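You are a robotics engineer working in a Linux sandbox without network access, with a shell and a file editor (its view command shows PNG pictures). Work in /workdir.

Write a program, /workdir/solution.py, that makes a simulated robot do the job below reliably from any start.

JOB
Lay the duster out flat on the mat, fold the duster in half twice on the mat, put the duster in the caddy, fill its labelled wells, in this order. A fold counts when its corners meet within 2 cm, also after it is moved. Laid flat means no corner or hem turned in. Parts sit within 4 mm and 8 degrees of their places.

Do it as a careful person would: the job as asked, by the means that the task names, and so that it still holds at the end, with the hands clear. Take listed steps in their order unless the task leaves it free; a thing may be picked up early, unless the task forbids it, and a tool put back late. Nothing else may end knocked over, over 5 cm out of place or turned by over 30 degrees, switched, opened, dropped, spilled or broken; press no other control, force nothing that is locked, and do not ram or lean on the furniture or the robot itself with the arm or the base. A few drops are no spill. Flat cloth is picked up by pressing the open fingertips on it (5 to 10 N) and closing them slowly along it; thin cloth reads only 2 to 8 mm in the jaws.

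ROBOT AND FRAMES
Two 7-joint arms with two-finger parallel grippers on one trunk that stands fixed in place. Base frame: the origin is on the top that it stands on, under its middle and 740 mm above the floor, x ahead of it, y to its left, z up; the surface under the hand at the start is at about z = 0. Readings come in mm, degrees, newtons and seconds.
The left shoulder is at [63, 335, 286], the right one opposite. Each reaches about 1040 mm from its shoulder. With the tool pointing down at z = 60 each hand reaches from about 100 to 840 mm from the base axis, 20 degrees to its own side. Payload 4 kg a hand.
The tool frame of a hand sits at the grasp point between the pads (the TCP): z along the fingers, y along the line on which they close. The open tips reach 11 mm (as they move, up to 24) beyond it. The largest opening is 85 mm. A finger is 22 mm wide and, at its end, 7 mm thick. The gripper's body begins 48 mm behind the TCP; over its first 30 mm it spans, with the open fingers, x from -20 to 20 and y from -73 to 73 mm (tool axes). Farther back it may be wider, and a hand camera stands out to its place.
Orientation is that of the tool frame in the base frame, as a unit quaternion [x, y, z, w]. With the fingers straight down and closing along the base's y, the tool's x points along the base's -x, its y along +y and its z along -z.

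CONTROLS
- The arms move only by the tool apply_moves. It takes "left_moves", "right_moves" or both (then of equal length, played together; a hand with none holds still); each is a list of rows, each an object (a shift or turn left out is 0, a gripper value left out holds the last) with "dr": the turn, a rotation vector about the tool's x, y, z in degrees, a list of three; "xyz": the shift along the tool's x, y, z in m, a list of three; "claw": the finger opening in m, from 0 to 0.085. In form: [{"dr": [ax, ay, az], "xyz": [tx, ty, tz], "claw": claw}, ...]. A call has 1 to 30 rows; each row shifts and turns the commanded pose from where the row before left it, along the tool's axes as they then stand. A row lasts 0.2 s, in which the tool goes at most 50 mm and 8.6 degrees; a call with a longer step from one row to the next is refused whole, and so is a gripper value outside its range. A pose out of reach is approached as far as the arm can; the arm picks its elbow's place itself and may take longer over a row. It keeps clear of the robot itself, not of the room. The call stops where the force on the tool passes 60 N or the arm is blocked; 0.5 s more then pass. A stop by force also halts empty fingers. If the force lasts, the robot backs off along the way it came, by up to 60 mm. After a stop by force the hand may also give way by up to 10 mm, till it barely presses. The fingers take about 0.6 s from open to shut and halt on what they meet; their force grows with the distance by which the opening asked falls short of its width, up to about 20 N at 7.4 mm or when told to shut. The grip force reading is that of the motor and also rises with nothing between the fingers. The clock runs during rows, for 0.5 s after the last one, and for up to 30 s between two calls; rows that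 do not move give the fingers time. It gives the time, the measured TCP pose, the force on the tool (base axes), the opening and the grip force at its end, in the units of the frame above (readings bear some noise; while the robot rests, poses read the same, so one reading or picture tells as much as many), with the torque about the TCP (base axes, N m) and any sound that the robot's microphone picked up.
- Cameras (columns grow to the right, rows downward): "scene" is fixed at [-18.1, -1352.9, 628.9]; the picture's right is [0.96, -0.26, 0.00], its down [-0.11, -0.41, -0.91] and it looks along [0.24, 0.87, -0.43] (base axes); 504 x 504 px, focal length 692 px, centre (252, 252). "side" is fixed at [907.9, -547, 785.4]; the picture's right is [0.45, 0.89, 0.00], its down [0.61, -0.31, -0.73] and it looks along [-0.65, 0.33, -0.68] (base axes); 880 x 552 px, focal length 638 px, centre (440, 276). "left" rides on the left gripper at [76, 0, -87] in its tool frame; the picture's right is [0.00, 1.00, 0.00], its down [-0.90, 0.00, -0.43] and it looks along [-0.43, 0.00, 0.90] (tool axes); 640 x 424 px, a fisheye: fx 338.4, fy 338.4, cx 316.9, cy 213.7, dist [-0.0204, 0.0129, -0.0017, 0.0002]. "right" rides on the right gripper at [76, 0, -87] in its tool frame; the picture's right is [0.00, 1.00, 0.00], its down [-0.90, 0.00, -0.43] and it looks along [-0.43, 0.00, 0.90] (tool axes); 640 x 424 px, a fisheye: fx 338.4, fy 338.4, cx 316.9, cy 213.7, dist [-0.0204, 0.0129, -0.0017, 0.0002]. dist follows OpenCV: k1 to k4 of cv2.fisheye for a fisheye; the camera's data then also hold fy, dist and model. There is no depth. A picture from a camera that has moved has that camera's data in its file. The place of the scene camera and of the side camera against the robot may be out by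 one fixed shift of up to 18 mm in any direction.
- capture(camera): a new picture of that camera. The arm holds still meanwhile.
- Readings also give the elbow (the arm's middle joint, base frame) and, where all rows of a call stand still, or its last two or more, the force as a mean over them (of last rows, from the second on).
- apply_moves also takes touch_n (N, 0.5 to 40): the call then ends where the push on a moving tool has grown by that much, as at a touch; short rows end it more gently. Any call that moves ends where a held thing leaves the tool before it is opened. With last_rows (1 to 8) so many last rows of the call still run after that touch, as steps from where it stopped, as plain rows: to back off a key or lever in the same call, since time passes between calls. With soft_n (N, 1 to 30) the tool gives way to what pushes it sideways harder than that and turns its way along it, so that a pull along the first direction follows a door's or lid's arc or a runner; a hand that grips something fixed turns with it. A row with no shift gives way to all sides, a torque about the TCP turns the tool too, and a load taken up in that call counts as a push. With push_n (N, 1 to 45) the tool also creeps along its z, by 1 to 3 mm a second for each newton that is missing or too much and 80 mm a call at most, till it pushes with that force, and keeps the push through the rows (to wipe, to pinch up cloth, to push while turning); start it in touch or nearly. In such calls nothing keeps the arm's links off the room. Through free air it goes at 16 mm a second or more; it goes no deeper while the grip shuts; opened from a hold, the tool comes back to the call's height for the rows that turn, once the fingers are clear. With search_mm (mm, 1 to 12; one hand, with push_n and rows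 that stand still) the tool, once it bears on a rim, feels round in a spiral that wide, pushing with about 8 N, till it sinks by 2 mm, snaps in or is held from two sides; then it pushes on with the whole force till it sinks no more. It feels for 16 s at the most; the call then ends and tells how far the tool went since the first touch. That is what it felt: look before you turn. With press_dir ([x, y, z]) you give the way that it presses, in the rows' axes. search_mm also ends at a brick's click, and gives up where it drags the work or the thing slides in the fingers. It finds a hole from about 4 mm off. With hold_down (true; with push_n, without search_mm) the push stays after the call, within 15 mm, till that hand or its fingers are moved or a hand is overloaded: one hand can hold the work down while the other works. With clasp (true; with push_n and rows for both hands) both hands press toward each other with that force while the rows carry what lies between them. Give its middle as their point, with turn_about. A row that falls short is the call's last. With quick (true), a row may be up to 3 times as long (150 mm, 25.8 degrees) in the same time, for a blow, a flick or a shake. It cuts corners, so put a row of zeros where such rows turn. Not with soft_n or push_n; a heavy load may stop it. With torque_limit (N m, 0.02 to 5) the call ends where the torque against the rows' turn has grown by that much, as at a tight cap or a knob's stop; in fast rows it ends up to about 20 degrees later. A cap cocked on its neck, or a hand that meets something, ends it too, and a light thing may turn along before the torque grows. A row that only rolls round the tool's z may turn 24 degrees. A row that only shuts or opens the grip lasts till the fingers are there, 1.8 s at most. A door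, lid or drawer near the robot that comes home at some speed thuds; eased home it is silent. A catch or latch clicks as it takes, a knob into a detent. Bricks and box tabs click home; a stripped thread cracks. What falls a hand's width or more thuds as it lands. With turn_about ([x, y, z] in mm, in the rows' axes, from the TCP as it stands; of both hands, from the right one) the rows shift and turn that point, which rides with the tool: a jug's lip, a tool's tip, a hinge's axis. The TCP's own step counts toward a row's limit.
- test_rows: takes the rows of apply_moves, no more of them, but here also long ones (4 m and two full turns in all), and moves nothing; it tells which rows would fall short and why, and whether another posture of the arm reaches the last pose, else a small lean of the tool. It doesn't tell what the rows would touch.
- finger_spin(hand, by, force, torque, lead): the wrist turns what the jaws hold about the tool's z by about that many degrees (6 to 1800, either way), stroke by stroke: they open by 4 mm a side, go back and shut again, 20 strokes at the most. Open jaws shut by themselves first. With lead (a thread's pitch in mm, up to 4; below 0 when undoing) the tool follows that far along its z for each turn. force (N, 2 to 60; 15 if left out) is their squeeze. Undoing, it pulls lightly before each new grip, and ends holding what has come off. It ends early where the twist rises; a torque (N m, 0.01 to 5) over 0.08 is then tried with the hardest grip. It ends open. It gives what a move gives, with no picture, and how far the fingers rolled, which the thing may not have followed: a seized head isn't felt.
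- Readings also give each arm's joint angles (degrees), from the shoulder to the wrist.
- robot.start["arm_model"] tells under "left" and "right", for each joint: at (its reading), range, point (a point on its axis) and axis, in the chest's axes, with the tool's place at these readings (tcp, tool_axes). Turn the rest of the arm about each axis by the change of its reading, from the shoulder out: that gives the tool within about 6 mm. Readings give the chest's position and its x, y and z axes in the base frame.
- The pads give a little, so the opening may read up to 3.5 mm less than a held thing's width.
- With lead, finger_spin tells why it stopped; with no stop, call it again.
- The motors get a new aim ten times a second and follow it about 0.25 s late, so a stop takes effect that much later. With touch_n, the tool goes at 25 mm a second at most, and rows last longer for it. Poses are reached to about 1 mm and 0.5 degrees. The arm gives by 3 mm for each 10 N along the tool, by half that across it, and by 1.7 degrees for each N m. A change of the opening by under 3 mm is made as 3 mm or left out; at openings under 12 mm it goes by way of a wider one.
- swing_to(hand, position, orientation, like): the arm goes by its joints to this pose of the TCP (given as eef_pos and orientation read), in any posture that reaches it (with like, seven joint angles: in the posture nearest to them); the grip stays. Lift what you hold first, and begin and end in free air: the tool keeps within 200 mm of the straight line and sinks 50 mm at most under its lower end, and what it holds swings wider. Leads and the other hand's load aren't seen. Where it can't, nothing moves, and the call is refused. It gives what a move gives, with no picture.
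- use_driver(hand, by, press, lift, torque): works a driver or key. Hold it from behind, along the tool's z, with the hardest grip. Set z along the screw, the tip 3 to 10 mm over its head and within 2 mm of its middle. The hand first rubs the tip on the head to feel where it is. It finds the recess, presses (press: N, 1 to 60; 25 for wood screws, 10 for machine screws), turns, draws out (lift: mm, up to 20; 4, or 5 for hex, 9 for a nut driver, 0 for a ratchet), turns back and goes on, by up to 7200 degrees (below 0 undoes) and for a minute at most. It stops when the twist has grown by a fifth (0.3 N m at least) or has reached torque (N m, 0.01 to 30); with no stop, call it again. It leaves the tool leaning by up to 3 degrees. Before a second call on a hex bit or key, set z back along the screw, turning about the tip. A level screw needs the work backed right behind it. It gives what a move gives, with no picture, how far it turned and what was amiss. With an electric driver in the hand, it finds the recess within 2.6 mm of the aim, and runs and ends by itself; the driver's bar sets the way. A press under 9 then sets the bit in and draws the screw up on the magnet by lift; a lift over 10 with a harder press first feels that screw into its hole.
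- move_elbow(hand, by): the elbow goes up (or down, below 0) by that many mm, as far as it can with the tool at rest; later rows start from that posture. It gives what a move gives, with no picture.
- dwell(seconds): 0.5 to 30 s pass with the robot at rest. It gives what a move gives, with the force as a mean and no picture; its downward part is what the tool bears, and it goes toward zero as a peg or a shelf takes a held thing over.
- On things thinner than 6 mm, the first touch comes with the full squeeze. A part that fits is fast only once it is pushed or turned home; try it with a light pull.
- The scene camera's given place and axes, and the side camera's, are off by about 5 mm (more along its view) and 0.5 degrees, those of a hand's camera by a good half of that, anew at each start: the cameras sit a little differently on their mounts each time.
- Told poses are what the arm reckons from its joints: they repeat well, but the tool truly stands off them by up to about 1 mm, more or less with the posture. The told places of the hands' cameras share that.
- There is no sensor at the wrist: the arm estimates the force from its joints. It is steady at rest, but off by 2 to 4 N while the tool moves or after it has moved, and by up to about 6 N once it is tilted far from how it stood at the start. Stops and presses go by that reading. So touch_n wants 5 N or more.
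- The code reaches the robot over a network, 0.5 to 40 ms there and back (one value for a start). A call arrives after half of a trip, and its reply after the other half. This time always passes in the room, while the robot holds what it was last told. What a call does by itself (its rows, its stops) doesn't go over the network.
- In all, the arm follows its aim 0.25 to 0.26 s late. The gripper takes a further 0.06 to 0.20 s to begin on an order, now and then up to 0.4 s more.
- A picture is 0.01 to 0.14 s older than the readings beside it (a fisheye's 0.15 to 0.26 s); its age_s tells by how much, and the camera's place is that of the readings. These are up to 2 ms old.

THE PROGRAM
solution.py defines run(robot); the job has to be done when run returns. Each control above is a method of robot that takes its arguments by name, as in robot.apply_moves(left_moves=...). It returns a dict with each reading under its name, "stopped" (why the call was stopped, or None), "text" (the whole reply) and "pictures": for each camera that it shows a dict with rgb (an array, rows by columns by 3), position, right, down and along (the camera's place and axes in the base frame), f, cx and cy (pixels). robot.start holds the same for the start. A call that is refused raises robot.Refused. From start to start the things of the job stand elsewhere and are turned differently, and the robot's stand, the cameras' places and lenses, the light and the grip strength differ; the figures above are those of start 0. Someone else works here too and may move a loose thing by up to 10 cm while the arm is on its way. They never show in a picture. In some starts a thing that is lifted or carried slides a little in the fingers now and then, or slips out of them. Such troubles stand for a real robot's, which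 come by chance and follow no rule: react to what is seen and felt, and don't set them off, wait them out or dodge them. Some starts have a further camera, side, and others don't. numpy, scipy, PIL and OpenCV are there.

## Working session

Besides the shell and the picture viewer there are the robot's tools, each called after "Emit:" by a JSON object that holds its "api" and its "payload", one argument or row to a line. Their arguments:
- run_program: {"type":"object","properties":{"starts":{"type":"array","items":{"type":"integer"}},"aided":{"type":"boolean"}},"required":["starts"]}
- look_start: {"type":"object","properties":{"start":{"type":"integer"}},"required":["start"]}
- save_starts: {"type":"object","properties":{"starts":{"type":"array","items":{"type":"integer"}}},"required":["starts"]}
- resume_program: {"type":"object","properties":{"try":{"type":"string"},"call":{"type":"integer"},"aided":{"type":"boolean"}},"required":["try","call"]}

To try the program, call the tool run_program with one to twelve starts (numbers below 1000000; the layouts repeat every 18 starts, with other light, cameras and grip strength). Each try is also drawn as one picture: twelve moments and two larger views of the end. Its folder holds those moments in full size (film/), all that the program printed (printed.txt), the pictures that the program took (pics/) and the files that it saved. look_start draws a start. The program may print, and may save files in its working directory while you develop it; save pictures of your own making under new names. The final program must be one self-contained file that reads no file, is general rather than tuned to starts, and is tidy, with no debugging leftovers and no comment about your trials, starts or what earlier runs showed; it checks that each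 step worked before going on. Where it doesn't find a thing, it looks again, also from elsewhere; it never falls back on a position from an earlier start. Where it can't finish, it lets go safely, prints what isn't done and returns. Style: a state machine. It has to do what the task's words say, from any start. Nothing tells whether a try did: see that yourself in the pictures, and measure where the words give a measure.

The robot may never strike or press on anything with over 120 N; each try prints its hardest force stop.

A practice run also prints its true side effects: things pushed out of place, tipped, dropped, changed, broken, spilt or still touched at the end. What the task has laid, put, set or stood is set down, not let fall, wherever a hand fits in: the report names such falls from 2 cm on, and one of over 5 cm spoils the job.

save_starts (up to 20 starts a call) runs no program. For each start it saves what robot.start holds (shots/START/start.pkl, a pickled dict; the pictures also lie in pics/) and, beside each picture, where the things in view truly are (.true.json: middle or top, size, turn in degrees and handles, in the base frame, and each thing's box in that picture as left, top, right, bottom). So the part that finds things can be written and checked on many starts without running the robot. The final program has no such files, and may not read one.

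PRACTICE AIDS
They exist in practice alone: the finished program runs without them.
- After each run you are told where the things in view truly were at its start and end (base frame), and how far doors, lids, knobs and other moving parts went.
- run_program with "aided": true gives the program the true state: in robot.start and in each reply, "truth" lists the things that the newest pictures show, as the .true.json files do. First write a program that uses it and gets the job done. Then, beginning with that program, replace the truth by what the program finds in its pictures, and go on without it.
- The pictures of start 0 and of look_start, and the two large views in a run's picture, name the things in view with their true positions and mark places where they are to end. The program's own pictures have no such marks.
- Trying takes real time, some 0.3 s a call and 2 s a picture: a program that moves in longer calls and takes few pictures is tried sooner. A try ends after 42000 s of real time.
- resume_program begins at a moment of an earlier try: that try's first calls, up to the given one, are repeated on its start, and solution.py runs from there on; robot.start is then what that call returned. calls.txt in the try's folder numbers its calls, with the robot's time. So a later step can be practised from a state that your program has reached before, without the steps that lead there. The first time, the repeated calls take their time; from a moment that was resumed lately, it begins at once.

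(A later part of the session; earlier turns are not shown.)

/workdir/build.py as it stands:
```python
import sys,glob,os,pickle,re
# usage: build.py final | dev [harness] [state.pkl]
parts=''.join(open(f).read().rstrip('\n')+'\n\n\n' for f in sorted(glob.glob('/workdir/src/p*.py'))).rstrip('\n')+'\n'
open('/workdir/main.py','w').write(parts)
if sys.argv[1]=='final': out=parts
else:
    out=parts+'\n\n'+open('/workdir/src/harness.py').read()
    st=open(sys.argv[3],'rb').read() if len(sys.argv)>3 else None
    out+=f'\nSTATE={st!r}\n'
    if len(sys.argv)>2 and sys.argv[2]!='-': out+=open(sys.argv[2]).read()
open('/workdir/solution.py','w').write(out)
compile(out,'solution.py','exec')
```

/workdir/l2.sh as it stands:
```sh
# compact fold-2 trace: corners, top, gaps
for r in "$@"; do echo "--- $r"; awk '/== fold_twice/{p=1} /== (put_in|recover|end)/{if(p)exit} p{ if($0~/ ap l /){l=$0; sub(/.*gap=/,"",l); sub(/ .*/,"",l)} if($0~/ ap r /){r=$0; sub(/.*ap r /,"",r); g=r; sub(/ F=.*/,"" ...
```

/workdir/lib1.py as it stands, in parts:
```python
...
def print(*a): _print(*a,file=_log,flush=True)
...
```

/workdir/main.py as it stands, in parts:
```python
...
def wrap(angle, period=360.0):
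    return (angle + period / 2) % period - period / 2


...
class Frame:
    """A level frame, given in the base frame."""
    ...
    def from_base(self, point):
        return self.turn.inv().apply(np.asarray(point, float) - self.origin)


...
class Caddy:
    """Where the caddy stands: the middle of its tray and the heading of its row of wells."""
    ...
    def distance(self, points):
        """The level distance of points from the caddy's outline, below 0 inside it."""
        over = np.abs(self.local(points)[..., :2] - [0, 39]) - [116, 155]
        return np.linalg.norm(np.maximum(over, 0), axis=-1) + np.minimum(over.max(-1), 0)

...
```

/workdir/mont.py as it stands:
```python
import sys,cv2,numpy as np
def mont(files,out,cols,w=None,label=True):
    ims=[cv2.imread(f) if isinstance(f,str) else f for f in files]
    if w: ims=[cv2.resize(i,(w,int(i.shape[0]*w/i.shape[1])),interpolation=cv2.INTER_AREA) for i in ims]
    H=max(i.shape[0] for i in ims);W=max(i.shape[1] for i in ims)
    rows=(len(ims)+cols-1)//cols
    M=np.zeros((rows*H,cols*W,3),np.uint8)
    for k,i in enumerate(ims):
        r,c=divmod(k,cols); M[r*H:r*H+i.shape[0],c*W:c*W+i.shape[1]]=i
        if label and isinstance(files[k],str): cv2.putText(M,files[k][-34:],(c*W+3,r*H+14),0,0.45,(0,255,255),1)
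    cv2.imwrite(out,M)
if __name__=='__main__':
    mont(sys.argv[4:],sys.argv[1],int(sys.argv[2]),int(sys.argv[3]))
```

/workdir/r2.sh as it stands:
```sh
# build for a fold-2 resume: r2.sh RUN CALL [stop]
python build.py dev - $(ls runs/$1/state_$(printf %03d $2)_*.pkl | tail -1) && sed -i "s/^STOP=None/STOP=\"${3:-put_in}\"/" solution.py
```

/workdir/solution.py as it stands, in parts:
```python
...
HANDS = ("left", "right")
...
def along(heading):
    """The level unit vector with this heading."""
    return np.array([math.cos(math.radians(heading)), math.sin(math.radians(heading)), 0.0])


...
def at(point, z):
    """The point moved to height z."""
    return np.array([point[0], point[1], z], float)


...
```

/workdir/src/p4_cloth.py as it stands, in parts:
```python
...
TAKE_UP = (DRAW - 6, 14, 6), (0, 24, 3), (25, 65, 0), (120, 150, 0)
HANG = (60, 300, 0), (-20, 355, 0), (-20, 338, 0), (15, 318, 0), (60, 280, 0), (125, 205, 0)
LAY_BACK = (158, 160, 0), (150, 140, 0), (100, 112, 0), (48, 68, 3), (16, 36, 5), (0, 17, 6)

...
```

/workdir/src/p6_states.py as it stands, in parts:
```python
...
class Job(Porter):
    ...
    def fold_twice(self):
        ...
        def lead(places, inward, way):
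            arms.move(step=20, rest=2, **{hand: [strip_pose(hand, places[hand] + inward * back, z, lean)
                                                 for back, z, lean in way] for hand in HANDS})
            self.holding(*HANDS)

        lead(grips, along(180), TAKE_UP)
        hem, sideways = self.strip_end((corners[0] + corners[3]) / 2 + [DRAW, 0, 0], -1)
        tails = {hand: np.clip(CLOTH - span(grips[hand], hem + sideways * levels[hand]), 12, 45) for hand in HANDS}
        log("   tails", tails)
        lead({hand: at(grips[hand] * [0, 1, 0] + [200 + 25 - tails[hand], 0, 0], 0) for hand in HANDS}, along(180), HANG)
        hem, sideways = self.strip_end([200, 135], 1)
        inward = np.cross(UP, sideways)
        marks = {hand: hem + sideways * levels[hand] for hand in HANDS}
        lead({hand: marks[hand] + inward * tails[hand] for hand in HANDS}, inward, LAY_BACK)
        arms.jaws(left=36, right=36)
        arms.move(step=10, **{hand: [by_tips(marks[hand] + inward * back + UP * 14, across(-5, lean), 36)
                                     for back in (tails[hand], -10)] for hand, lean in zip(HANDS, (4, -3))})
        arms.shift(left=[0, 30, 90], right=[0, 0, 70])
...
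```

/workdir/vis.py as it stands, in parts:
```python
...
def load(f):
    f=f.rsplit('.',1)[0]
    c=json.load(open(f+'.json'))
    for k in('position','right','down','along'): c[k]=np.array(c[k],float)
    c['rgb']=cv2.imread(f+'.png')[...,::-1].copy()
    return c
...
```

```bash
cd /workdir; sh l2.sh 133_start9 134_start9 | cut -c1-140; cat x18.py; sed -n 1,200p src/p2_view.py | grep -n -A32 '^class Caddy'; python - <<'E'
import json,glob,numpy as np
for f in sorted(glob.glob('shots/*/pics/000_side.true.json')+glob.glob('shots/*/pics/000_scene.true.json'))[:1]:
    print(f); print(json.dumps([t for t in json.load(open(f)) if t['name'] in('duster','caddy')])[:1500])
E
```

```text
--- 133_start9
--- 134_start9

_se=Job.strip_end
def _s(self,*a):
    self.arms.robot.capture(camera='side'); return _se(self,*a)
Job.strip_end=_s
172:class Caddy:
173-    """Where the caddy stands: the middle of its tray and the heading of its row of wells."""
174-
175-    TRAY = 112.0                 # half the tray's inner width
176-    FLOOR, TOP = 4.0, 26.0
177-    ROW = 159.0                  # the wells' row lies this far to the left of the tray's middle
178-    WELLS = {"oil": (-85.8, 38.0), "polish": (-21.8, 55.0), "grease": (39.2, 32.0), "brush": (90.4, 29.0)}
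179-
180-    def __init__(self, middle, heading):
181-        self.middle, self.heading = at(middle, 0), heading
182-
183-    def place(self, ahead, left, z=0.0):
184-        return self.middle + along(self.heading) * ahead + along(self.heading + 90) * left + UP * z
185-
186-    def local(self, points):
187-        return (points - self.middle) @ np.array([along(self.heading), along(self.heading + 90), UP]).T
188-
189-    def well(self, name):
190-        return self.place(self.WELLS[name][0], self.ROW, self.TOP)
191-
192-    def distance(self, points):
193-        """The level distance of points from the caddy's outline, below 0 inside it."""
194-        over = np.abs(self.local(points)[..., :2] - [0, 39]) - [116, 155]
195-        return np.linalg.norm(np.maximum(over, 0), axis=-1) + np.minimum(over.max(-1), 0)
196-
197-    @classmethod
198-    def through(cls, wells):
199-        """The caddy that has its wells, two at least, at the given places."""
200-        offsets = [cls.WELLS[name][0] for name in wells]
shots/0/pics/000_scene.true.jsonTraceback (most recent call last):
  File "<stdin>", line 3, in <module>
TypeError: string indices must be integers, not 'str'
```

```bash
cd /workdir; python - <<'E'
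import json,glob,numpy as np,re
exec(open('main.py').read())
F=Frame((110,-103,0),-45)
d=json.load(open('shots/0/pics/000_side.true.json')); print(type(d), list(d)[:5])
for s in range(18):
    for f in glob.glob(f'shots/{s}/pics/000_*.true.json'):
        d=json.load(open(f)); L=d['things'] if 'things' in d else list(d.values())[0]
        c=[t for t in L if isinstance(t,dict) and t['name']=='caddy']
        if c:
            if s==0: print(c, [t for t in L if t['name']=='duster'])
            break
E
grep -h -m1 'true caddy' runs/09[5-9]*/log.txt | sort -u | head -20
```

```text
<class 'dict'> ['time_s', 'things']
[{'name': 'caddy', 'top': [406.0, -480.0, 4.0], 'size': [224.0, 224.0], 'yaw': 48.0}, {'name': 'caddy', 'centre': [432.0, -451.0, 13.0], 'size': [232.0, 310.0, 26.0], 'yaw': -42.0, 'tilt': 0, 'foot_top_z': [0.0, 26.0], 'box': [205, 370, 483, 552]}] [{'name': 'duster', 'centre': [408.0, -481.0, 17.0], 'corners': [[384.0, -338.0, 5.0], [263.0, -501.0, 12.0], [415.0, -634.0, 5.0], [528.0, -479.0, 5.0]], 'top_z': 55.0, 'own_corners': [[263.0, -501.0, 12.0], [415.0, -634.0, 5.0], [525.0, -516.0, 5.0], [384.0, -338.0, 5.0]], 'lies_open': 0.34, 'box': [216, 385, 414, 544]}]
      true caddy [466.  -43.1  13. ] tilt 0
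      true caddy [470.9 -52.3  13. ] tilt 0
      true caddy [487.2  71.4  13. ] tilt 0
      true caddy [491.4  38.9  13. ] tilt 0
      true caddy [497.8 -39.6  13. ] tilt 0
      true caddy [504.2 -61.5  13. ] tilt 0
      true caddy [506.3  -7.1  13. ] tilt 0
      true caddy [519.7 -12.   13. ] tilt 0
```

```bash
cd /workdir; python - <<'E'
import json,glob,numpy as np,re
exec(open('main.py').read())
F=Frame((110,-103,0),-45)
for s in range(18):
    got=None
    for f in glob.glob(f'shots/{s}/pics/000_*.true.json'):
        L=json.load(open(f))['things']
        c=[t for t in L if t['name']=='caddy' and 'top' in t]; d=[t for t in L if t['name']=='caddy' and 'centre' in t]
        if c and d: got=c[0],d[0]
    if not got: print(s,'none'); continue
    m=F.from_base(got[0]['top']); h=wrap(got[1]['yaw']+45,90); C=Caddy(m,h)
    pts=np.array([[u,v,0.] for u in range(250,500,2) for v in range(40,250,5)])
    ins=pts[C.distance(pts)<0]
    print(s,np.round(m[:2]),round(h),'min u in band',ins[:,0].min() if len(ins) else None)
E
```

```text
0 [476. -57.] 3 min u in band 350.0
1 [464. -82.] -3 min u in band 356.0
2 [ 485. -120.] -1 min u in band 372.0
3 [535. -48.] 22 min u in band 356.0
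4 [ 497. -100.] -11 min u in band 408.0
5 [493.   6.] 2 min u in band 372.0
6 [491. -89.] 9 min u in band 348.0
7 [506. -46.] -1 min u in band 392.0
8 [474. -91.] 5 min u in band 344.0
9 [498. -78.] 0 min u in band 382.0
10 [481.  33.] -9 min u in band 366.0
11 [496.   0.] 7 min u in band 360.0
12 [501.   5.] 4 min u in band 374.0
13 [498. -34.] -3 min u in band 386.0
14 [518. -63.] 5 min u in band 386.0
15 [ 494. -105.] -4 min u in band 388.0
16 [499.   8.] 10 min u in band 354.0
17 [478. -81.] -19 min u in band 398.0
```

```bash
cd /workdir; python - <<'E'
import re
p='src/p4_cloth.py'; s=open(p).read()
s=s.replace("HANG = (60, 300, 0), (-20, 355, 0), (-20, 338, 0), (15, 318, 0), (60, 280, 0), (125, 205, 0)",
"HANG = (0, 290, -6), (-85, 355, -16), (-90, 355, -16), (-80, 336, -14), (-50, 315, -11), (-10, 280, -6), (40, 245, 0), (125, 240, 6), (165, 200, 8)")
s=s.replace("LAY_BACK = (158, 160, 0), (150, 140, 0)","LAY_BACK = (158, 160, 6), (150, 140, 4)")
open(p,'w').write(s)
p='src/p6_states.py'; s=open(p).read()
s=s.replace("lead({hand: at(grips[hand] * [0, 1, 0] + [200 + 25 - tails[hand], 0, 0], 0) for hand in HANDS}, along(180), HANG)",
"lead({hand: np.array([225 - tails[hand], 58 + levels[hand], 0]) for hand in HANDS}, along(180), HANG)")
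open(p,'w').write(s)
E
cat r2.sh; python build.py dev x18.py $(ls runs/099_start9/state_107_*.pkl | tail -1) && sed -i 's/^STOP=None/STOP="put_in"/' solution.py
```

```text
# build for a fold-2 resume: r2.sh RUN CALL [stop]
python build.py dev - $(ls runs/$1/state_$(printf %03d $2)_*.pkl | tail -1) && sed -i "s/^STOP=None/STOP=\"${3:-put_in}\"/" solution.py
```

Emit:
{"api": "resume_program", "payload": {
  "try": "099_start9",
  "call": 107,
  "aided": true
}}

```text
start 9: the program ran to its end; ended at 259 s after 19 calls; force stops 0; side effects: none; picture: runs/136_start9/film.png
truly, at the start (base frame, mm): duster middle [409.0, -511.0, 17.0], its own corners [[263.0, -524.0, 12.0], [407.0, -664.0, 5.0], [523.0, -552.0, 5.0], [393.0, -367.0, 5.0]], 35% lying open; mat top [110.0, -103.0, 2.0], turned 45.0 degrees; caddy top [407.0, -510.0, 4.0], turned 45.0 degrees; caddy middle [434.0, -483.0, 13.0], turned -45.0 degrees; tool oil dropper middle [206.0, -420.0, 54.0], turned -105.0 degrees; polish tin middle [362.0, -257.0, 23.0], turned 96.0 degrees; grease stick middle [258.0, -356.0, 40.0], turned -135.0 degrees; round brush middle [316.0, -374.0, 53.0], turned -57.0 degrees; short thirty-two socket middle [524.0, -744.0, 19.0], turned 151.0 degrees; deep twenty-four socket middle [584.0, -682.0, 33.0], turned -57.0 degrees; spark plug socket middle [641.0, -624.0, 32.0], turned -66.0 degrees; tall socket extension middle [638.0, -740.0, 63.0], turned -75.0 degrees; deep eighteen socket middle [576.0, -797.0, 33.0], turned 165.0 degrees; deep twenty-seven socket middle [698.0, -679.0, 33.0], turned -60.0 degrees; drive adaptor middle [705.0, -565.0, 20.0], turned -58.0 degrees; short twenty-four socket middle [756.0, -619.0, 19.0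], turned 175.0 degrees
truly, at the end (base frame, mm): duster middle [305.0, -105.0, 9.0], its own corners [[313.0, -227.0, 3.0], [299.0, -223.0, 12.0], [299.0, -215.0, 7.0], [338.0, -220.0, 1.0]], 26% lying open; mat top [110.0, -103.0, 2.0], turned 45.0 degrees; caddy top [407.0, -510.0, 4.0], turned 44.0 degrees; caddy middle [434.0, -483.0, 13.0], turned -46.0 degrees; tool oil dropper middle [596.0, -142.0, 54.0], turned -149.0 degrees; polish tin middle [716.0, -329.0, 23.0], turned 96.0 degrees; grease stick middle [647.0, -195.0, 40.0], turned 135.0 degrees; round brush middle [698.0, -245.0, 53.0], turned -57.0 degrees
fold_twice: the second fold is not even
The job is done.
```

```bash
cd /workdir; R=$(ls runs | tail -1); sh l2.sh $R | cut -c1-140; grep tails runs/$R/log.txt; ls runs/$R/pics | tail -5
```

```text
--- 136_start9
 [[-101,45,5],[260,45,2],[268,53,1],[-93,53,3]] D 369/369 top 18.0 L54.4 R54.4 [255.1 68.8 119.3]
 [[-101,45,5],[260,45,2],[268,53,1],[-93,53,3]] D 369/369 top 17.0 L54.4 R54.4 [254.8 69.4 31.3]
 [[-101,45,5],[235,47,6],[235,54,2],[-93,52,3]] D 336/336 top 20.0 L6.4 R8.0 [233.8 69.4 27.3]
 [[-70,53,5],[148,46,152],[148,53,147],[-62,60,3]] D 218/263 top 166.0 L6.0 R7.2 [145.8 67.7 174.9]
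 cloth_tip [-67.6 53.7 5. ]
 cloth_tip [-54.3 228.3 10. ]
 [[213,54,4],[81,54,241],[78,62,237],[232,81,3]] D 155/283 top 260.0 L4.0 R4.4 [79.5 76. 264.1]
 [[211,54,4],[41,54,202],[39,62,197],[226,78,3]] D 188/273 top 219.0 L4.0 R4.4 [40.8 76. 224.4]
 cloth_tip [210.8 54.3 5. ]
 cloth_tip [191.9 236.6 10. ]
 [[219,57,4],[188,48,19],[187,55,14],[231,81,3]] D 54/57 top 46.0 L4.0 R4.4 [187.9 70.1 41.4]
 [[219,57,3],[204,49,22],[202,56,9],[231,81,3]] D 42/46 top 45.0 L36.0 R36.4 [187.9 70.1 41.4]
 [[231,56,3],[221,49,13],[213,54,6],[245,79,1]] D 40/41 top 44.0 L36.0 R36.4 [215.3 74.9 37.9]
 [[231,56,3],[218,49,12],[213,54,7],[244,78,1]] D 39/41 top 43.0 L36.0 R36.4 [215.7 75. 108.5]
 cloth [[58,42],[223,42],[211,240],[57,223]] sides [164.4 198.9 155.2 180.7] area 0.251 blunt [23.3 26.9 22.6 19.8]
!! TROUBLE the second fold is not even
   tails {'left': np.float64(19.785507885985794), 'right': np.float64(21.901494815200863)}
145_side.png
146_right.json
146_right.png
153_right.json
153_right.png
```

```bash
cd /workdir; ls runs/136_start9/pics | tr '\n' ' '; python mont.py a.png 2 700 runs/136_start9/pics/145_side.png runs/136_start9/pics/146_right.png runs/136_start9/pics/153_right.png runs/136_start9/film/$(ls runs/136_start9/film | tail -1)
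```

```text
141_side.json 141_side.png 142_right.json 142_right.png 145_side.json 145_side.png 146_right.json 146_right.png 153_right.json 153_right.png 
```

View /workdir/a.png

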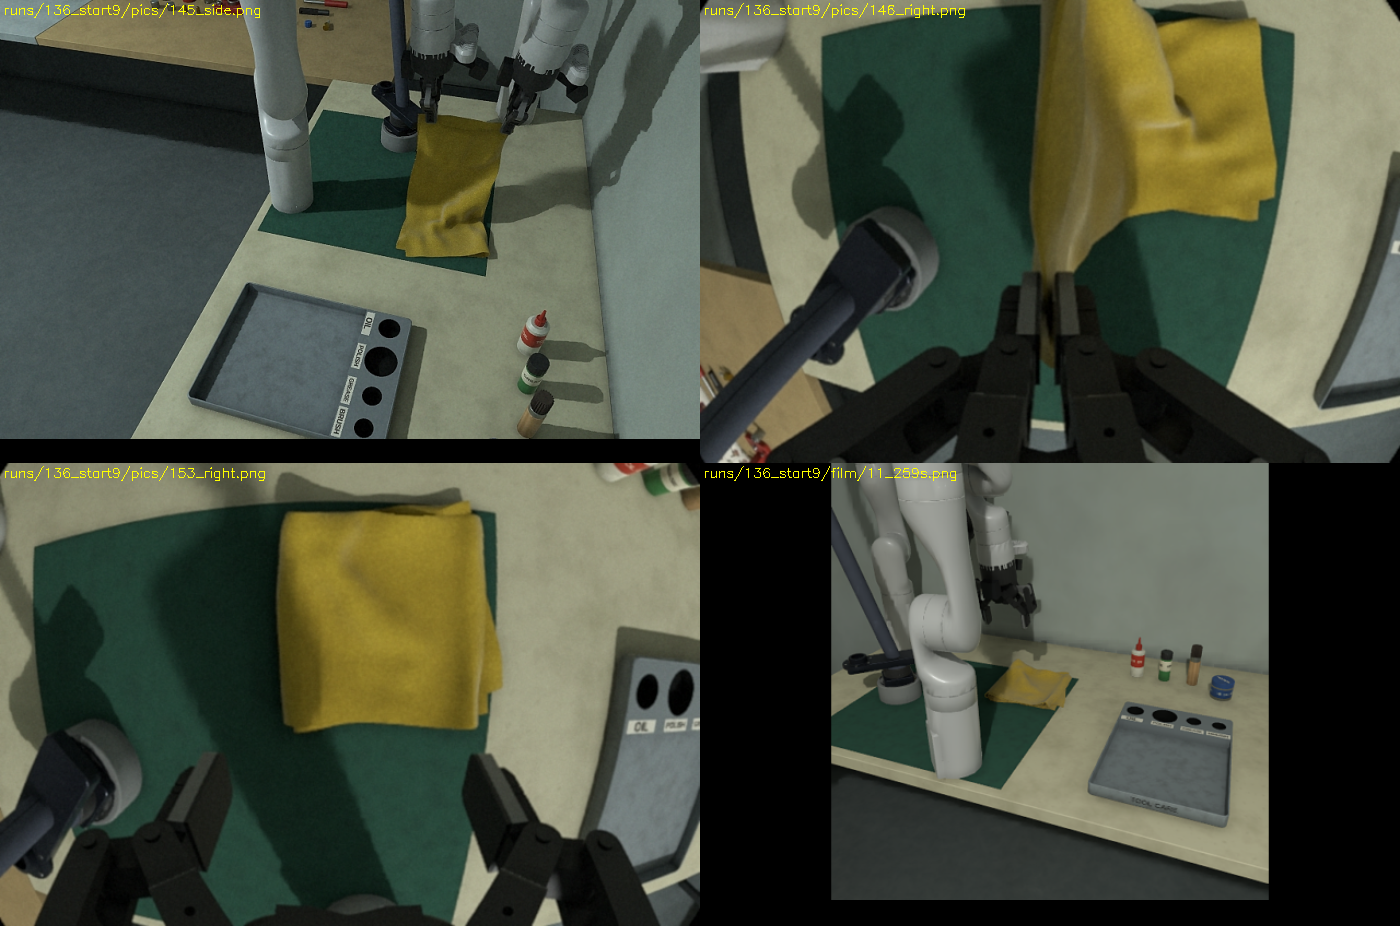

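```bash
cd /workdir; awk '/def fold_twice/{p=1} /def put_in/{p=0} p' keep/src_099/p6_states.py; for r in runs/09[4-9]*; do echo -n "$r "; awk '/own \[\[/{sub(/.*own /,""); sub(/ open.*/,""); o=$0} /^== put_in/&&!a{a=1; print "  fold2 " o} /^== fill/&&!b{b=1; print "                 tray " o}' $r/log.txt | sed 's/, /,/g'; echo; done | grep -v '^$'
```

```text
    def fold_twice(self):
        """Hold the strip's near end by both corners and turn it over onto the far end."""
        arms = self.arms
        self.take_strip_end()
        corner = np.array([5.0, 67.0, 0.0])
        poses = page_poses(corner, 0, 1)
        arms.move(right=[([285, 105, 45], down(130, 50, 0)), *poses["right"]],
                  left=[by_tips([270, 200, 90], across(0, -22)), *poses["left"]], step=20)
        self.holding(*HANDS)
        corner += [15, -8, 0]
        for first, last in ((1, 4), (4, 6)):
            arms.move(**page_poses(corner, first, last), step=20, rest=1)
            seen = cloth_tip(self.view(), corner, 45, 8, -140)
            corner = corner if seen is None else at(seen, 0)
        arms.move(**page_poses(corner, 6, 7), step=20)
        arms.jaws(left=24, right=20)
        arms.shift(left=[-48, 3, 8], right=[-45, 0, 18], step=15)
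        arms.shift(left=[0, 30, 90], right=[0, -20, 50])
        self.lead = 45.0
        self.see_cloth([105, 135], 300)
        if not self.shape.measures(*QUARTER):
            raise Trouble("the second fold is not even")
        self.stage = QUARTERED
        return "choose"

runs/094_start0   fold2 [[-8,58,5],[-4,60,6],[-7,65,7],[4,66,3]] D 14/14
                 tray [[387,-136,7],[397,-137,8],[399,-134,11],[393,-130,5]] D 12/13
runs/094_start1 
runs/094_start2   fold2 [[6,49,5],[4,47,6],[13,48,10],[14,57,3]] D 14/14
                 tray [[401,-200,7],[395,-201,7],[407,-204,12],[407,-194,5]] D 15/15
runs/094_start5   fold2 [[4,47,5],[3,45,7],[6,58,8],[14,51,3]] D 13/13
                 tray [[399,-66,7],[402,-67,8],[419,-66,12],[407,-64,5]] D 21/21
runs/094_start6   fold2 [[-1,57,5],[-4,64,6],[1,75,8],[8,64,3]] D 18/18
                 tray [[409,-177,8],[410,-174,10],[421,-166,11],[413,-171,5]] D 16/16
runs/094_start7   fold2 [[-12,63,5],[-2,66,6],[-5,71,9],[-2,66,3]] D 11/12
                 tray [[409,-114,7],[418,-112,9],[432,-114,12],[414,-110,5]] D 23/23
runs/095_start7 
runs/096_start7 
runs/097_start7 
runs/098_start1 
runs/099_start10   fold2 [[-5,66,5],[7,68,6],[-3,78,6],[2,73,3]] D 14/14
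                 tray [[389,126,6],[394,120,8],[402,119,10],[391,118,5]] D 15/15
runs/099_start11   fold2 [[-18,67,5],[-7,96,6],[-2,86,10],[-9,74,3]] D 31/31
                 tray [[401,74,10],[429,70,8],[416,64,11],[405,67,5]] D 29/29
runs/099_start3   fold2 [[-21,61,5],[-26,66,5],[-21,69,7],[-16,70,3]] D 11/11
                 tray [[419,-17,6],[422,-11,7],[426,-18,10],[421,-25,5]] D 14/14
runs/099_start4 
runs/099_start8   fold2 [[11,48,5],[8,45,6],[18,48,22],[16,57,3]] D 13/21
                 tray [[363,-24,7],[363,-27,8],[368,-37,22],[368,-30,5]] D 14/21
runs/099_start9   fold2 [[-9,57,5],[-4,61,7],[4,77,8],[1,63,3]] D 24/24
                 tray [[397,13,8],[407,12,8],[423,-1,11],[399,1,5]] D 30/30
```

```bash
cd /workdir; for r in runs/1[0-3]*; do echo -n "${r#runs/} "; grep 'own \[\[' $r/log.txt | tail -1 | sed -E 's/.*own //; s/ open.*//; s/, /,/g'; done; awk '/def fold_twice/{p=1} /def put_in/{p=0} p' keep/src_129/p6_states.py
```

```text
100_start11 [[-7,64,5],[342,59,67],[334,44,58],[-5,74,3]] D 349/354
101_start11 [[-26,71,6],[-6,79,8],[-10,75,10],[-18,78,3]] D 22/22
102_start11 [[211,-112,130],[168,76,71],[182,28,101],[167,-51,62]] D 193/202
103_start9 [[-11,62,4],[93,67,10],[204,182,6],[-3,69,3]] D 246/246
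104_start11 [[-98,45,6],[262,57,2],[269,64,1],[-91,53,3]] D 368/368
105_start11 [[28,58,6],[269,239,77],[250,243,84],[33,68,3]] D 301/309
106_start11 [[-77,50,6],[238,97,3],[262,134,1],[-70,59,3]] D 350/350
107_start11 [[22,45,4],[-3,52,3],[1,57,8],[29,53,3]] D 32/32
108_start9 [[12,46,5],[4,41,4],[13,49,12],[21,54,3]] D 21/21
109_start11 [[8,56,5],[-8,56,8],[-4,54,22],[18,62,3]] D 26/30
110_start9 [[-8,66,4],[-16,49,3],[40,70,12],[4,69,3]] D 60/60
111_start11 [[-96,45,6],[229,49,67],[228,54,63],[-88,53,3]] D 325/331
112_start11 [[-85,35,3],[228,49,49],[258,45,1],[-86,51,3]] D 344/344
113_start11 [[-93,36,3],[204,30,58],[199,39,3],[-92,54,3]] D 297/302
114_start9 [[-88,27,3],[221,-6,3],[202,3,3],[-84,49,3]] D 310/310
115_start11 [[-103,45,6],[247,40,9],[252,50,1],[-95,53,3]] D 356/356
116_start11 [[-13,16,5],[14,10,22],[16,22,26],[-9,26,3]] D 30/36
117_start11 [[8,26,5],[14,23,20],[23,38,24],[14,35,3]] D 19/27
118_start9 [[-101,46,5],[254,39,4],[252,47,1],[-93,53,3]] D 355/355
119_start11 [[-1,33,4],[-2,37,7],[18,42,24],[5,42,3]] D 22/30
120_start9 [[-1,18,5],[9,19,23],[16,29,20],[2,29,3]] D 21/25
121_start11 [[-4,31,5],[-4,37,17],[-1,48,18],[2,40,3]] D 17/22
122_start9 [[0,11,5],[4,11,16],[8,23,17],[2,23,3]] D 14/19
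123_start9 [[-13,6,4],[-3,-1,16],[2,8,18],[-13,19,3]] D 23/26
124_start1 [[-110,18,19],[209,-51,3],[289,289,3],[-53,361,2]] D 489/489
125_start9 [[-54,14,5],[-35,13,26],[-25,18,24],[-49,26,3]] D 29/35
126_start1 [[286,-57,1],[157,-154,3],[36,66,16],[204,8,3]] D 278/278
127_start9 [[1,21,4],[332,46,33],[331,54,30],[4,35,3]] D 331/332
128_start1 [[-136,40,22],[182,2,3],[279,281,1],[-69,356,1]] D 480/480
129_start9 [[-18,36,3],[-21,30,20],[-1,37,23],[-8,46,3]] D 20/26
130_start1 [[-88,-111,3],[131,-2,3],[270,206,1],[-83,231,5]] D 479/479
131_start9 [[-101,45,5],[260,45,2],[268,53,1],[-93,53,3]] D 369/369
132_start9 [[52,-40,3],[222,18,3],[105,52,17],[102,102,11]] D 179/179
133_start9 [[23,83,3],[120,52,3],[81,61,3],[40,71,3]] D 102/102
134_start9 [[28,50,5],[116,48,3],[93,60,3],[35,57,3]] D 88/88
135_start9 [[200,22,3],[179,18,8],[178,20,8],[218,55,3]] D 54/54
136_start9 [[231,56,3],[218,49,12],[213,54,7],[244,78,1]] D 39/41
    def fold_twice(self):
        """Hold the strip's near end by both corners, draw it clear of the trunk and turn it over onto the far end."""
        arms, corners = self.arms, self.shape.corners
        self.take_strip_end()
        grips = {hand: at(arms.tips(hand), 0) + along(0) * slack for hand, slack in zip(HANDS, (14, 0))}
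        arms.move(**{hand: [page_pose(hand, grips[hand] + along(0) * out, z, lean) for out, z, lean in PAGE_UP]
                     for hand in HANDS}, step=20, rest=1)
        self.holding(*HANDS)
        view = self.view()
        fold, hem = (cloth_tip(view, corners[i] + along(0) * DRAW, 50, z, side) for i, z, side in ((3, 10, 135), (0, 5, -135)))
        if hem is None or fold is None:
            raise Trouble("the strip's far end was not found")
        sideways, inward = (along(heading_of(fold - hem) - turn) for turn in (0, 90))
        marks = {hand: at(hem, 0) + sideways * (grips[hand][1] - corners[1, 1] - 2) for hand in HANDS}
        tails = {hand: np.clip(CLOTH - span(grips[hand] + along(0) * DRAW, marks[hand]), 12, 45) for hand in HANDS}
        log("   tails", tails)
        arms.move(**{hand: [page_pose(hand, marks[hand] + inward * (tails[hand] + out), z, lean)
                            for out, z, lean in PAGE_DOWN] for hand in HANDS}, step=20)
        arms.jaws(left=44, right=44)
        arms.move(step=10, **{hand: [by_tips(marks[hand] + inward * out + UP * 13, across(5, lean), 44)
                                     for out in (tails[hand] - 2, -12)] for hand, lean in zip(HANDS, (4, -3))})
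        arms.call("apply_moves", left_moves=[{}] * 10, right_moves=[{}] * 10, push_n=12)
        arms.shift(left=[0, 30, 90], right=[0, 0, 70])
        self.lead = 45.0
        self.see_cloth([105, 135], 300)
        if not self.shape.measures(*QUARTER):
            raise Trouble("the second fold is not even")
        self.stage = QUARTERED
        return "choose"
```

```bash
cd /workdir; sed -n '/^def across/,$p' keep/src_099/p4_cloth.py; awk '/def fold_once/{p=1} /def fold_twice/{p=0} p' keep/src_099/p6_states.py; diff keep/src_099/p1_core.py src/p1_core.py
```

```text
def across(roll, lean_u, lean_v=0.0):
    """Jaws closing along u and the camera toward +v, then leant toward +u and +v and rolled."""
    return tip_over(90, lean_v) * down(90, lean_u, 0) * Rotation.from_euler("z", -roll, degrees=True)


HANGING = down(-10, 28, 175), down(25, 5, 90)      # the left and the right hand, holding the duster up

# The folded duster's way into the tray: its closed corner's place in the tray's frame, and the turn.
INTO_TRAY = (-150, 150, 55, -60), (-90, 95, 65, -80), (-30, 38, 65, -90), (30, -20, 55, -90), (70, -58, 22, -90)

# The second fold turns the strip's end over like a page.  Each entry gives the fingertips' distance
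# along u from the fold, their height, and the arguments of across.
PAGE = {
    "right": [(135, 45, 5, 50, 0), (105, 75, 15, 42, -5), (60, 105, 32, 18, -10), (0, 120, 40, -15, -10),
              (-65, 98, 30, -38, -8), (-112, 55, 20, -45, -5), (-143, 15, 12, -45, 0)],
    "left": [(135, 45, 0, -10, 0), (105, 70, 0, -12, 0), (62, 100, 0, -10, 0), (10, 115, 0, -5, 0),
             (-55, 95, 0, -5, 0), (-106, 55, 0, -5, 0), (-143, 15, 0, -5, 0)],
}
PAGE_V = {"right": 24.0, "left": 148.0}        # each hand's distance from the hems


def page_poses(corner, first, last):
    """Both hands' poses on a part of the way over, given the hems' corner that lies still."""
    return {hand: [by_tips([corner[0] + CLOTH / 2 + u, corner[1] + PAGE_V[hand], z], across(*angles))
                   for u, z, *angles in PAGE[hand][first:last]] for hand in HANDS}


def side_by_side(middle, heading, distance, left, right):
    """Poses for the two hands' fingertips on a level line, the right one toward the heading."""
    half = along(heading) * distance / 2
    return by_tips(middle - half, left), by_tips(middle + half, right)


def both(pairs):
    """Pairs of poses as the arguments of a move."""
    return dict(zip(HANDS, map(list, zip(*pairs))))
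    def fold_once(self):
        """Lift the duster by the ends of its middle line and lay the two halves down together."""
        arms, corners = self.arms, self.shape.corners
        ends = (corners[0] + corners[3]) / 2, (corners[1] + corners[2]) / 2
        middle, heading, distance = sum(ends) / 2, heading_of(ends[1] - ends[0]), span(*ends) - 56
        rot = down(heading)
        places = [middle + along(heading) * side * distance / 2 for side in (-1, 1)]
        arms.go(right=(at(places[1], 170), rot, 36), left=(at(places[0] + [15, 60, 0], 190), rot, 36))
        arms.go(**{hand: by_tips(at(place, 6), rot, 36) for hand, place in zip(HANDS, places)})
        arms.pinch(HANDS, 36)
        self.holding(*HANDS)

        def line(*places):
            return both(side_by_side(place, 0, distance - 2, down(0), down(0)) for place in np.array(places, float))

        arms.move(step=25, rest=4, **line((90, middle[1], 100), (90, middle[1], 195)))
        self.holding(*HANDS)
        arms.move(step=20, **line((90, 15, 195), (90, 20, 170), (88, 60, 150), (86, 90, 120),
                                  (84, 150, 65), (84, 208, 12)))
        arms.jaws(left=36, right=36)
        arms.shift(left=UP * 90, right=UP * 90)
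        self.see_cloth([90, 135], 330)
        if not self.shape.measures(*HALF):
            raise Trouble("the first fold is not even")
        self.stage = HALVED
        return "choose"

    def take_strip_end(self):
        """Lift the strip's near end by its fold with the left hand, and take its hems with the right."""
        arms, corners = self.arms, self.shape.corners
        spine = at(corners[2], 0)
        outward = heading_of(corners[2] + corners[1] - corners[3] - corners[0])
        rot = down(88 + outward, 8, outward)
        place = spine - along(outward) * 13 - along(outward + 90) * 18
        lookout = spine + [65, -95, 110], down(175, 50, 5), 85
        arms.move(right=[([380, 70, 230], down(120, 25, 15)), lookout],
                  left=[([60, 240, 230], down(40), 58), (*by_tips(place + [-30, 0, 110], rot, 58), 58)])
        arms.move(left=[by_tips(place + UP * 60, rot, 58), by_tips(place + UP * 12, rot, 58)])
        arms.pinch(["left"], 58, inward=-along(outward))
        self.holding("left")
        arms.move(left=[by_tips(spine + [-40, -22, 50], down(88, 10, 215)),
                        by_tips(spine + [-44, -37, 118], down(88, 25, 215))], step=15, rest=2)
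        for deeper in (0, 5, 10):
            self.holding("left")
            tip = cloth_tip(self.view(), spine + [-14, -105, 0], 80, 6, 0)
            if tip is not None:
                arms.move(right=[(at(tip + [22, 4, 0], 65), None, 70), (at(tip + [-14 - deeper, -4, 0], 33), None)],
                          step=15)
                arms.jaws(right=0)
                if arms.gap("right") > 0.7:
                    return
                arms.move(right=[(None, None, 70), lookout], rest=2)
        arms.move(left=[by_tips(spine + [-30, -22, 50], down(88, 10, 215)), by_tips(spine + [-20, -18, 12], rot)], step=15)
        raise Trouble("the strip's hanging corner was not caught")

158a159,163
>     def tips(self, hand):
>         """Where the tips of a shut hand are."""
>         place, rot = self.pose(hand)
>         return place + rot.apply(UP) * 24
> 
221a227,228
>             if stopped and "left the tool" in stopped and min(map(self.gap, ways)) > 20:
>                 return self.go(step=step, rest=rest, slack=slack, **ends, **arguments)
```

```bash
cd /workdir; sh l2.sh 094_start0 099_start11 099_start9 099_start8 | cut -c1-130; grep -h '^!!' runs/09[4-9]*/log.txt | sort | uniq -c | sort -rn | head -20
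```

```text
--- 094_start0
 [[-104,45,4],[258,45,3],[267,52,1],[-92,52,3]] D 371/371 top 18.0 L58.0 R85.2 [335. 130.5 109.9]
 [[-102,42,4],[260,57,3],[268,70,1],[-90,52,3]] D 371/371 top 19.0 L4.5 R85.2 [335. 130.5 109.9]
 [[-71,45,4],[276,115,7],[276,129,1],[-60,54,3]] D 358/358 top 133.0 L4.0 R85.2 [335. 130.5 109.9]
 cloth_tip [279.9 131. 6. ]
 [[-71,45,4],[276,116,7],[276,129,1],[-60,54,3]] D 358/358 top 133.0 L4.0 R70.5 [263.1 126.8 33.4]
 [[-69,44,4],[276,116,8],[282,127,6],[-58,54,3]] D 361/361 top 132.0 L4.0 R2.5 [263.3 126.6 33.3]
 [[-6,58,4],[330,63,56],[344,63,50],[7,66,3]] D 350/353 top 70.0 L4.0 R2.5 [336.6 91.5 60.6]
 [[-7,59,4],[208,55,135],[215,62,148],[6,68,3]] D 222/265 top 152.0 L4.0 R2.5 [190.4 78.6 143.4]
 cloth_tip [0.9 66.5 8. ]
 [[-7,59,4],[61,59,71],[62,62,86],[6,68,3]] D 69/107 top 86.0 L4.0 R2.5 [49.6 87. 74.1]
 cloth_tip [-4.2 65.6 8. ]
 [[-7,58,4],[18,61,25],[21,59,41],[5,66,3]] D 28/46 top 41.0 L4.0 R2.5 [13.7 88.7 33.5]
 [[-8,58,6],[7,64,33],[4,68,39],[4,66,3]] D 17/37 top 39.0 L24.0 R19.5 [13.9 88.6 33.7]
 [[-8,58,5],[-4,60,6],[-7,65,7],[4,66,3]] D 14/14 top 37.0 L24.0 R19.5 [-31.3 88.6 52.5]
 cloth [[-4,61],[174,49],[170,237],[7,239]] sides [178.6 188.9 163.8 178.3] area 0.244 blunt [15.5 12.7 15.5 12.7]
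--- 099_start11
 [[-99,44,6],[262,64,2],[269,71,1],[-91,53,3]] D 369/369 top 21.0 L1.9 R85.1 [336.1 129.3 108.8]
 [[-70,43,6],[282,88,31],[293,91,12],[-64,52,3]] D 366/366 top 128.0 L1.9 R85.1 [336.1 129.3 108.8]
 cloth_tip [291.7 92.9 6. ]
 [[-70,43,6],[282,88,31],[288,90,15],[-64,52,3]] D 361/361 top 128.0 L1.9 R70.4 [274.8 86.8 33.8]
 [[-69,44,6],[268,88,36],[276,87,24],[-63,53,3]] D 348/349 top 128.0 L1.9 R2.6 [274.6 87.2 33.6]
 [[-15,64,6],[333,95,59],[334,79,57],[-8,73,3]] D 349/353 top 59.0 L1.9 R2.6 [336.3 87.8 60.9]
 [[-16,66,6],[188,83,139],[198,72,141],[-8,74,3]] D 214/253 top 141.0 L1.9 R2.6 [191.6 77.6 143.3]
 cloth_tip [-12.4 69.3 8. ]
 [[-16,66,6],[36,98,68],[39,83,73],[-8,74,3]] D 61/88 top 73.0 L1.9 R2.6 [35.5 91.2 73.1]
 cloth_tip [-11.2 69.8 8. ]
 [[-17,66,9],[8,100,28],[9,83,33],[-9,74,3]] D 41/46 top 48.0 L1.9 R2.6 [6.7 92.7 33.6]
 [[-18,66,6],[1,100,25],[4,90,26],[-10,74,3]] D 38/43 top 50.0 L24.0 R19.8 [6.7 92.7 33.9]
 [[-18,67,5],[-7,96,6],[-2,86,10],[-9,74,3]] D 31/31 top 51.0 L24.0 R20.5 [-38.3 92.5 51.9]
 cloth [[-14,67],[173,52],[167,235],[4,247]] sides [187.2 183.6 162.8 180.5] area 0.242 blunt [12.8 15.6 15.6 12.8]
--- 099_start9
 [[-98,43,5],[263,59,2],[270,72,1],[-91,51,3]] D 370/370 top 20.0 L2.8 R85.2 [336.2 131.5 109.5]
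 [[-71,44,5],[271,120,8],[277,124,1],[-64,52,3]] D 357/357 top 129.0 L2.8 R85.2 [336.2 131.5 109.5]
 cloth_tip [279.5 123. 6. ]
 [[-66,42,5],[276,117,13],[263,119,21],[-59,51,3]] D 350/350 top 129.0 L2.8 R3.6 [264.4 120.6 32.4]
 [[-1,55,5],[335,72,57],[331,85,55],[6,63,3]] D 337/341 top 69.0 L2.8 R3.2 [337.3 94. 60.8]
 [[-3,57,5],[207,66,140],[201,76,137],[5,64,3]] D 210/250 top 148.0 L2.8 R3.6 [193.4 81.8 144.4]
 cloth_tip [0.9 58.1 8. ]
 [[-3,57,5],[59,61,71],[59,73,69],[5,64,3]] D 64/91 top 74.0 L2.8 R3.6 [50.6 79.9 72.3]
 cloth_tip [-2.1 58.6 8. ]
 [[-8,57,4],[23,63,33],[24,75,31],[1,63,3]] D 37/46 top 36.0 L2.8 R3.6 [16.4 82.7 34.5]
 [[-9,57,4],[9,66,36],[9,86,33],[1,63,3]] D 34/44 top 40.0 L23.6 R20.4 [16.4 84.7 35.4]
 [[-9,57,5],[-4,61,7],[4,77,8],[1,63,3]] D 24/24 top 24.0 L23.6 R20.4 [-30.2 79. 52. ]
 [[-9,57,5],[-4,61,7],[4,77,8],[1,63,3]] D 24/24 top 28.0 L23.6 R20.4 [-28.9 58.8 101.9]
 cloth [[-6,57],[174,44],[175,233],[-2,232]] sides [180.7 188.8 177.4 175.7] area 0.251 blunt [14.1 14.1 15.6 21.2]
--- 099_start8
 [[-101,47,4],[259,51,3],[262,59,1],[-96,55,3]] D 364/364 top 20.0 L6.4 R85.1 [331.4 129.5 110.8]
 [[-80,49,4],[247,129,3],[238,139,4],[-76,58,3]] D 337/337 top 133.0 L4.5 R85.1 [331.4 129.5 110.8]
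 cloth_tip [250.4 126.6 6. ]
 [[-80,49,4],[247,129,3],[239,139,4],[-76,58,3]] D 337/337 top 132.0 L4.5 R70.4 [233.1 123.1 32.6]
 [[-71,47,4],[264,115,13],[236,122,15],[-67,56,3]] D 341/342 top 132.0 L4.5 R2.9 [233.3 123.1 32.9]
 [[21,46,4],[344,63,70],[329,77,53],[24,55,3]] D 324/331 top 79.0 L4.5 R3.2 [334.2 92.8 61.4]
 [[19,47,4],[199,62,158],[205,72,137],[23,56,3]] D 188/238 top 159.0 L4.5 R3.2 [192.6 82.2 143.8]
 cloth_tip [24.7 49.7 8. ]
 [[18,48,4],[65,52,87],[82,57,71],[23,57,3]] D 64/95 top 87.0 L4.5 R2.9 [72.5 70.2 73.1]
 cloth_tip [21.7 50.2 8. ]
 [[13,48,4],[28,54,47],[45,57,31],[18,57,3]] D 34/46 top 47.0 L4.5 R2.9 [37.6 71.6 33.2]
 [[12,47,6],[22,50,42],[43,57,43],[16,56,3]] D 33/49 top 44.0 L24.3 R19.5 [37.3 70.4 33.3]
 [[11,48,5],[8,45,6],[18,49,22],[16,57,3]] D 13/21 top 44.0 L24.3 R19.8 [-7.8 70.6 51.5]
 [[11,48,5],[8,45,6],[18,48,22],[16,57,3]] D 13/21 top 44.0 L24.3 R19.8 [-8.1 51.3 101.2]
 cloth [[12,44],[193,39],[192,214],[23,224]] sides [180.1 174.4 169.2 180.5] area 0.237 blunt [17. 14.1 15.6 24. ]
     23 !! TROUBLE the oil is not where it was
      5 !! TROUBLE the duster's corners cannot be reached
      5 !! TROUBLE the caddy was not found
      3 !! TROUBLE the duster does not lie open
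      2 !! TROUBLE the duster does not lie folded in the tray
      1 !! TROUBLE the grease is not where it was
      1 !! TROUBLE the duster does not lie flat
      1 !! TROUBLE the brush is not seen in its well
      1 !! TROUBLE a move was stopped: stopped in row 7 (right hand): the held thing left the tool; the commanded pose is now the measured one
      1 !! TROUBLE a move was stopped: stopped in row 6 (right hand): the held thing left the tool; the commanded pose is now the measured one
      1 !! TROUBLE a move was stopped: stopped in row 2 (left hand): the held thing left the tool; the commanded pose is now the measured one
      1 !! TROUBLE a move was stopped: stopped in row 12 (right hand): the held thing left the tool; the commanded pose is now the measured one
```

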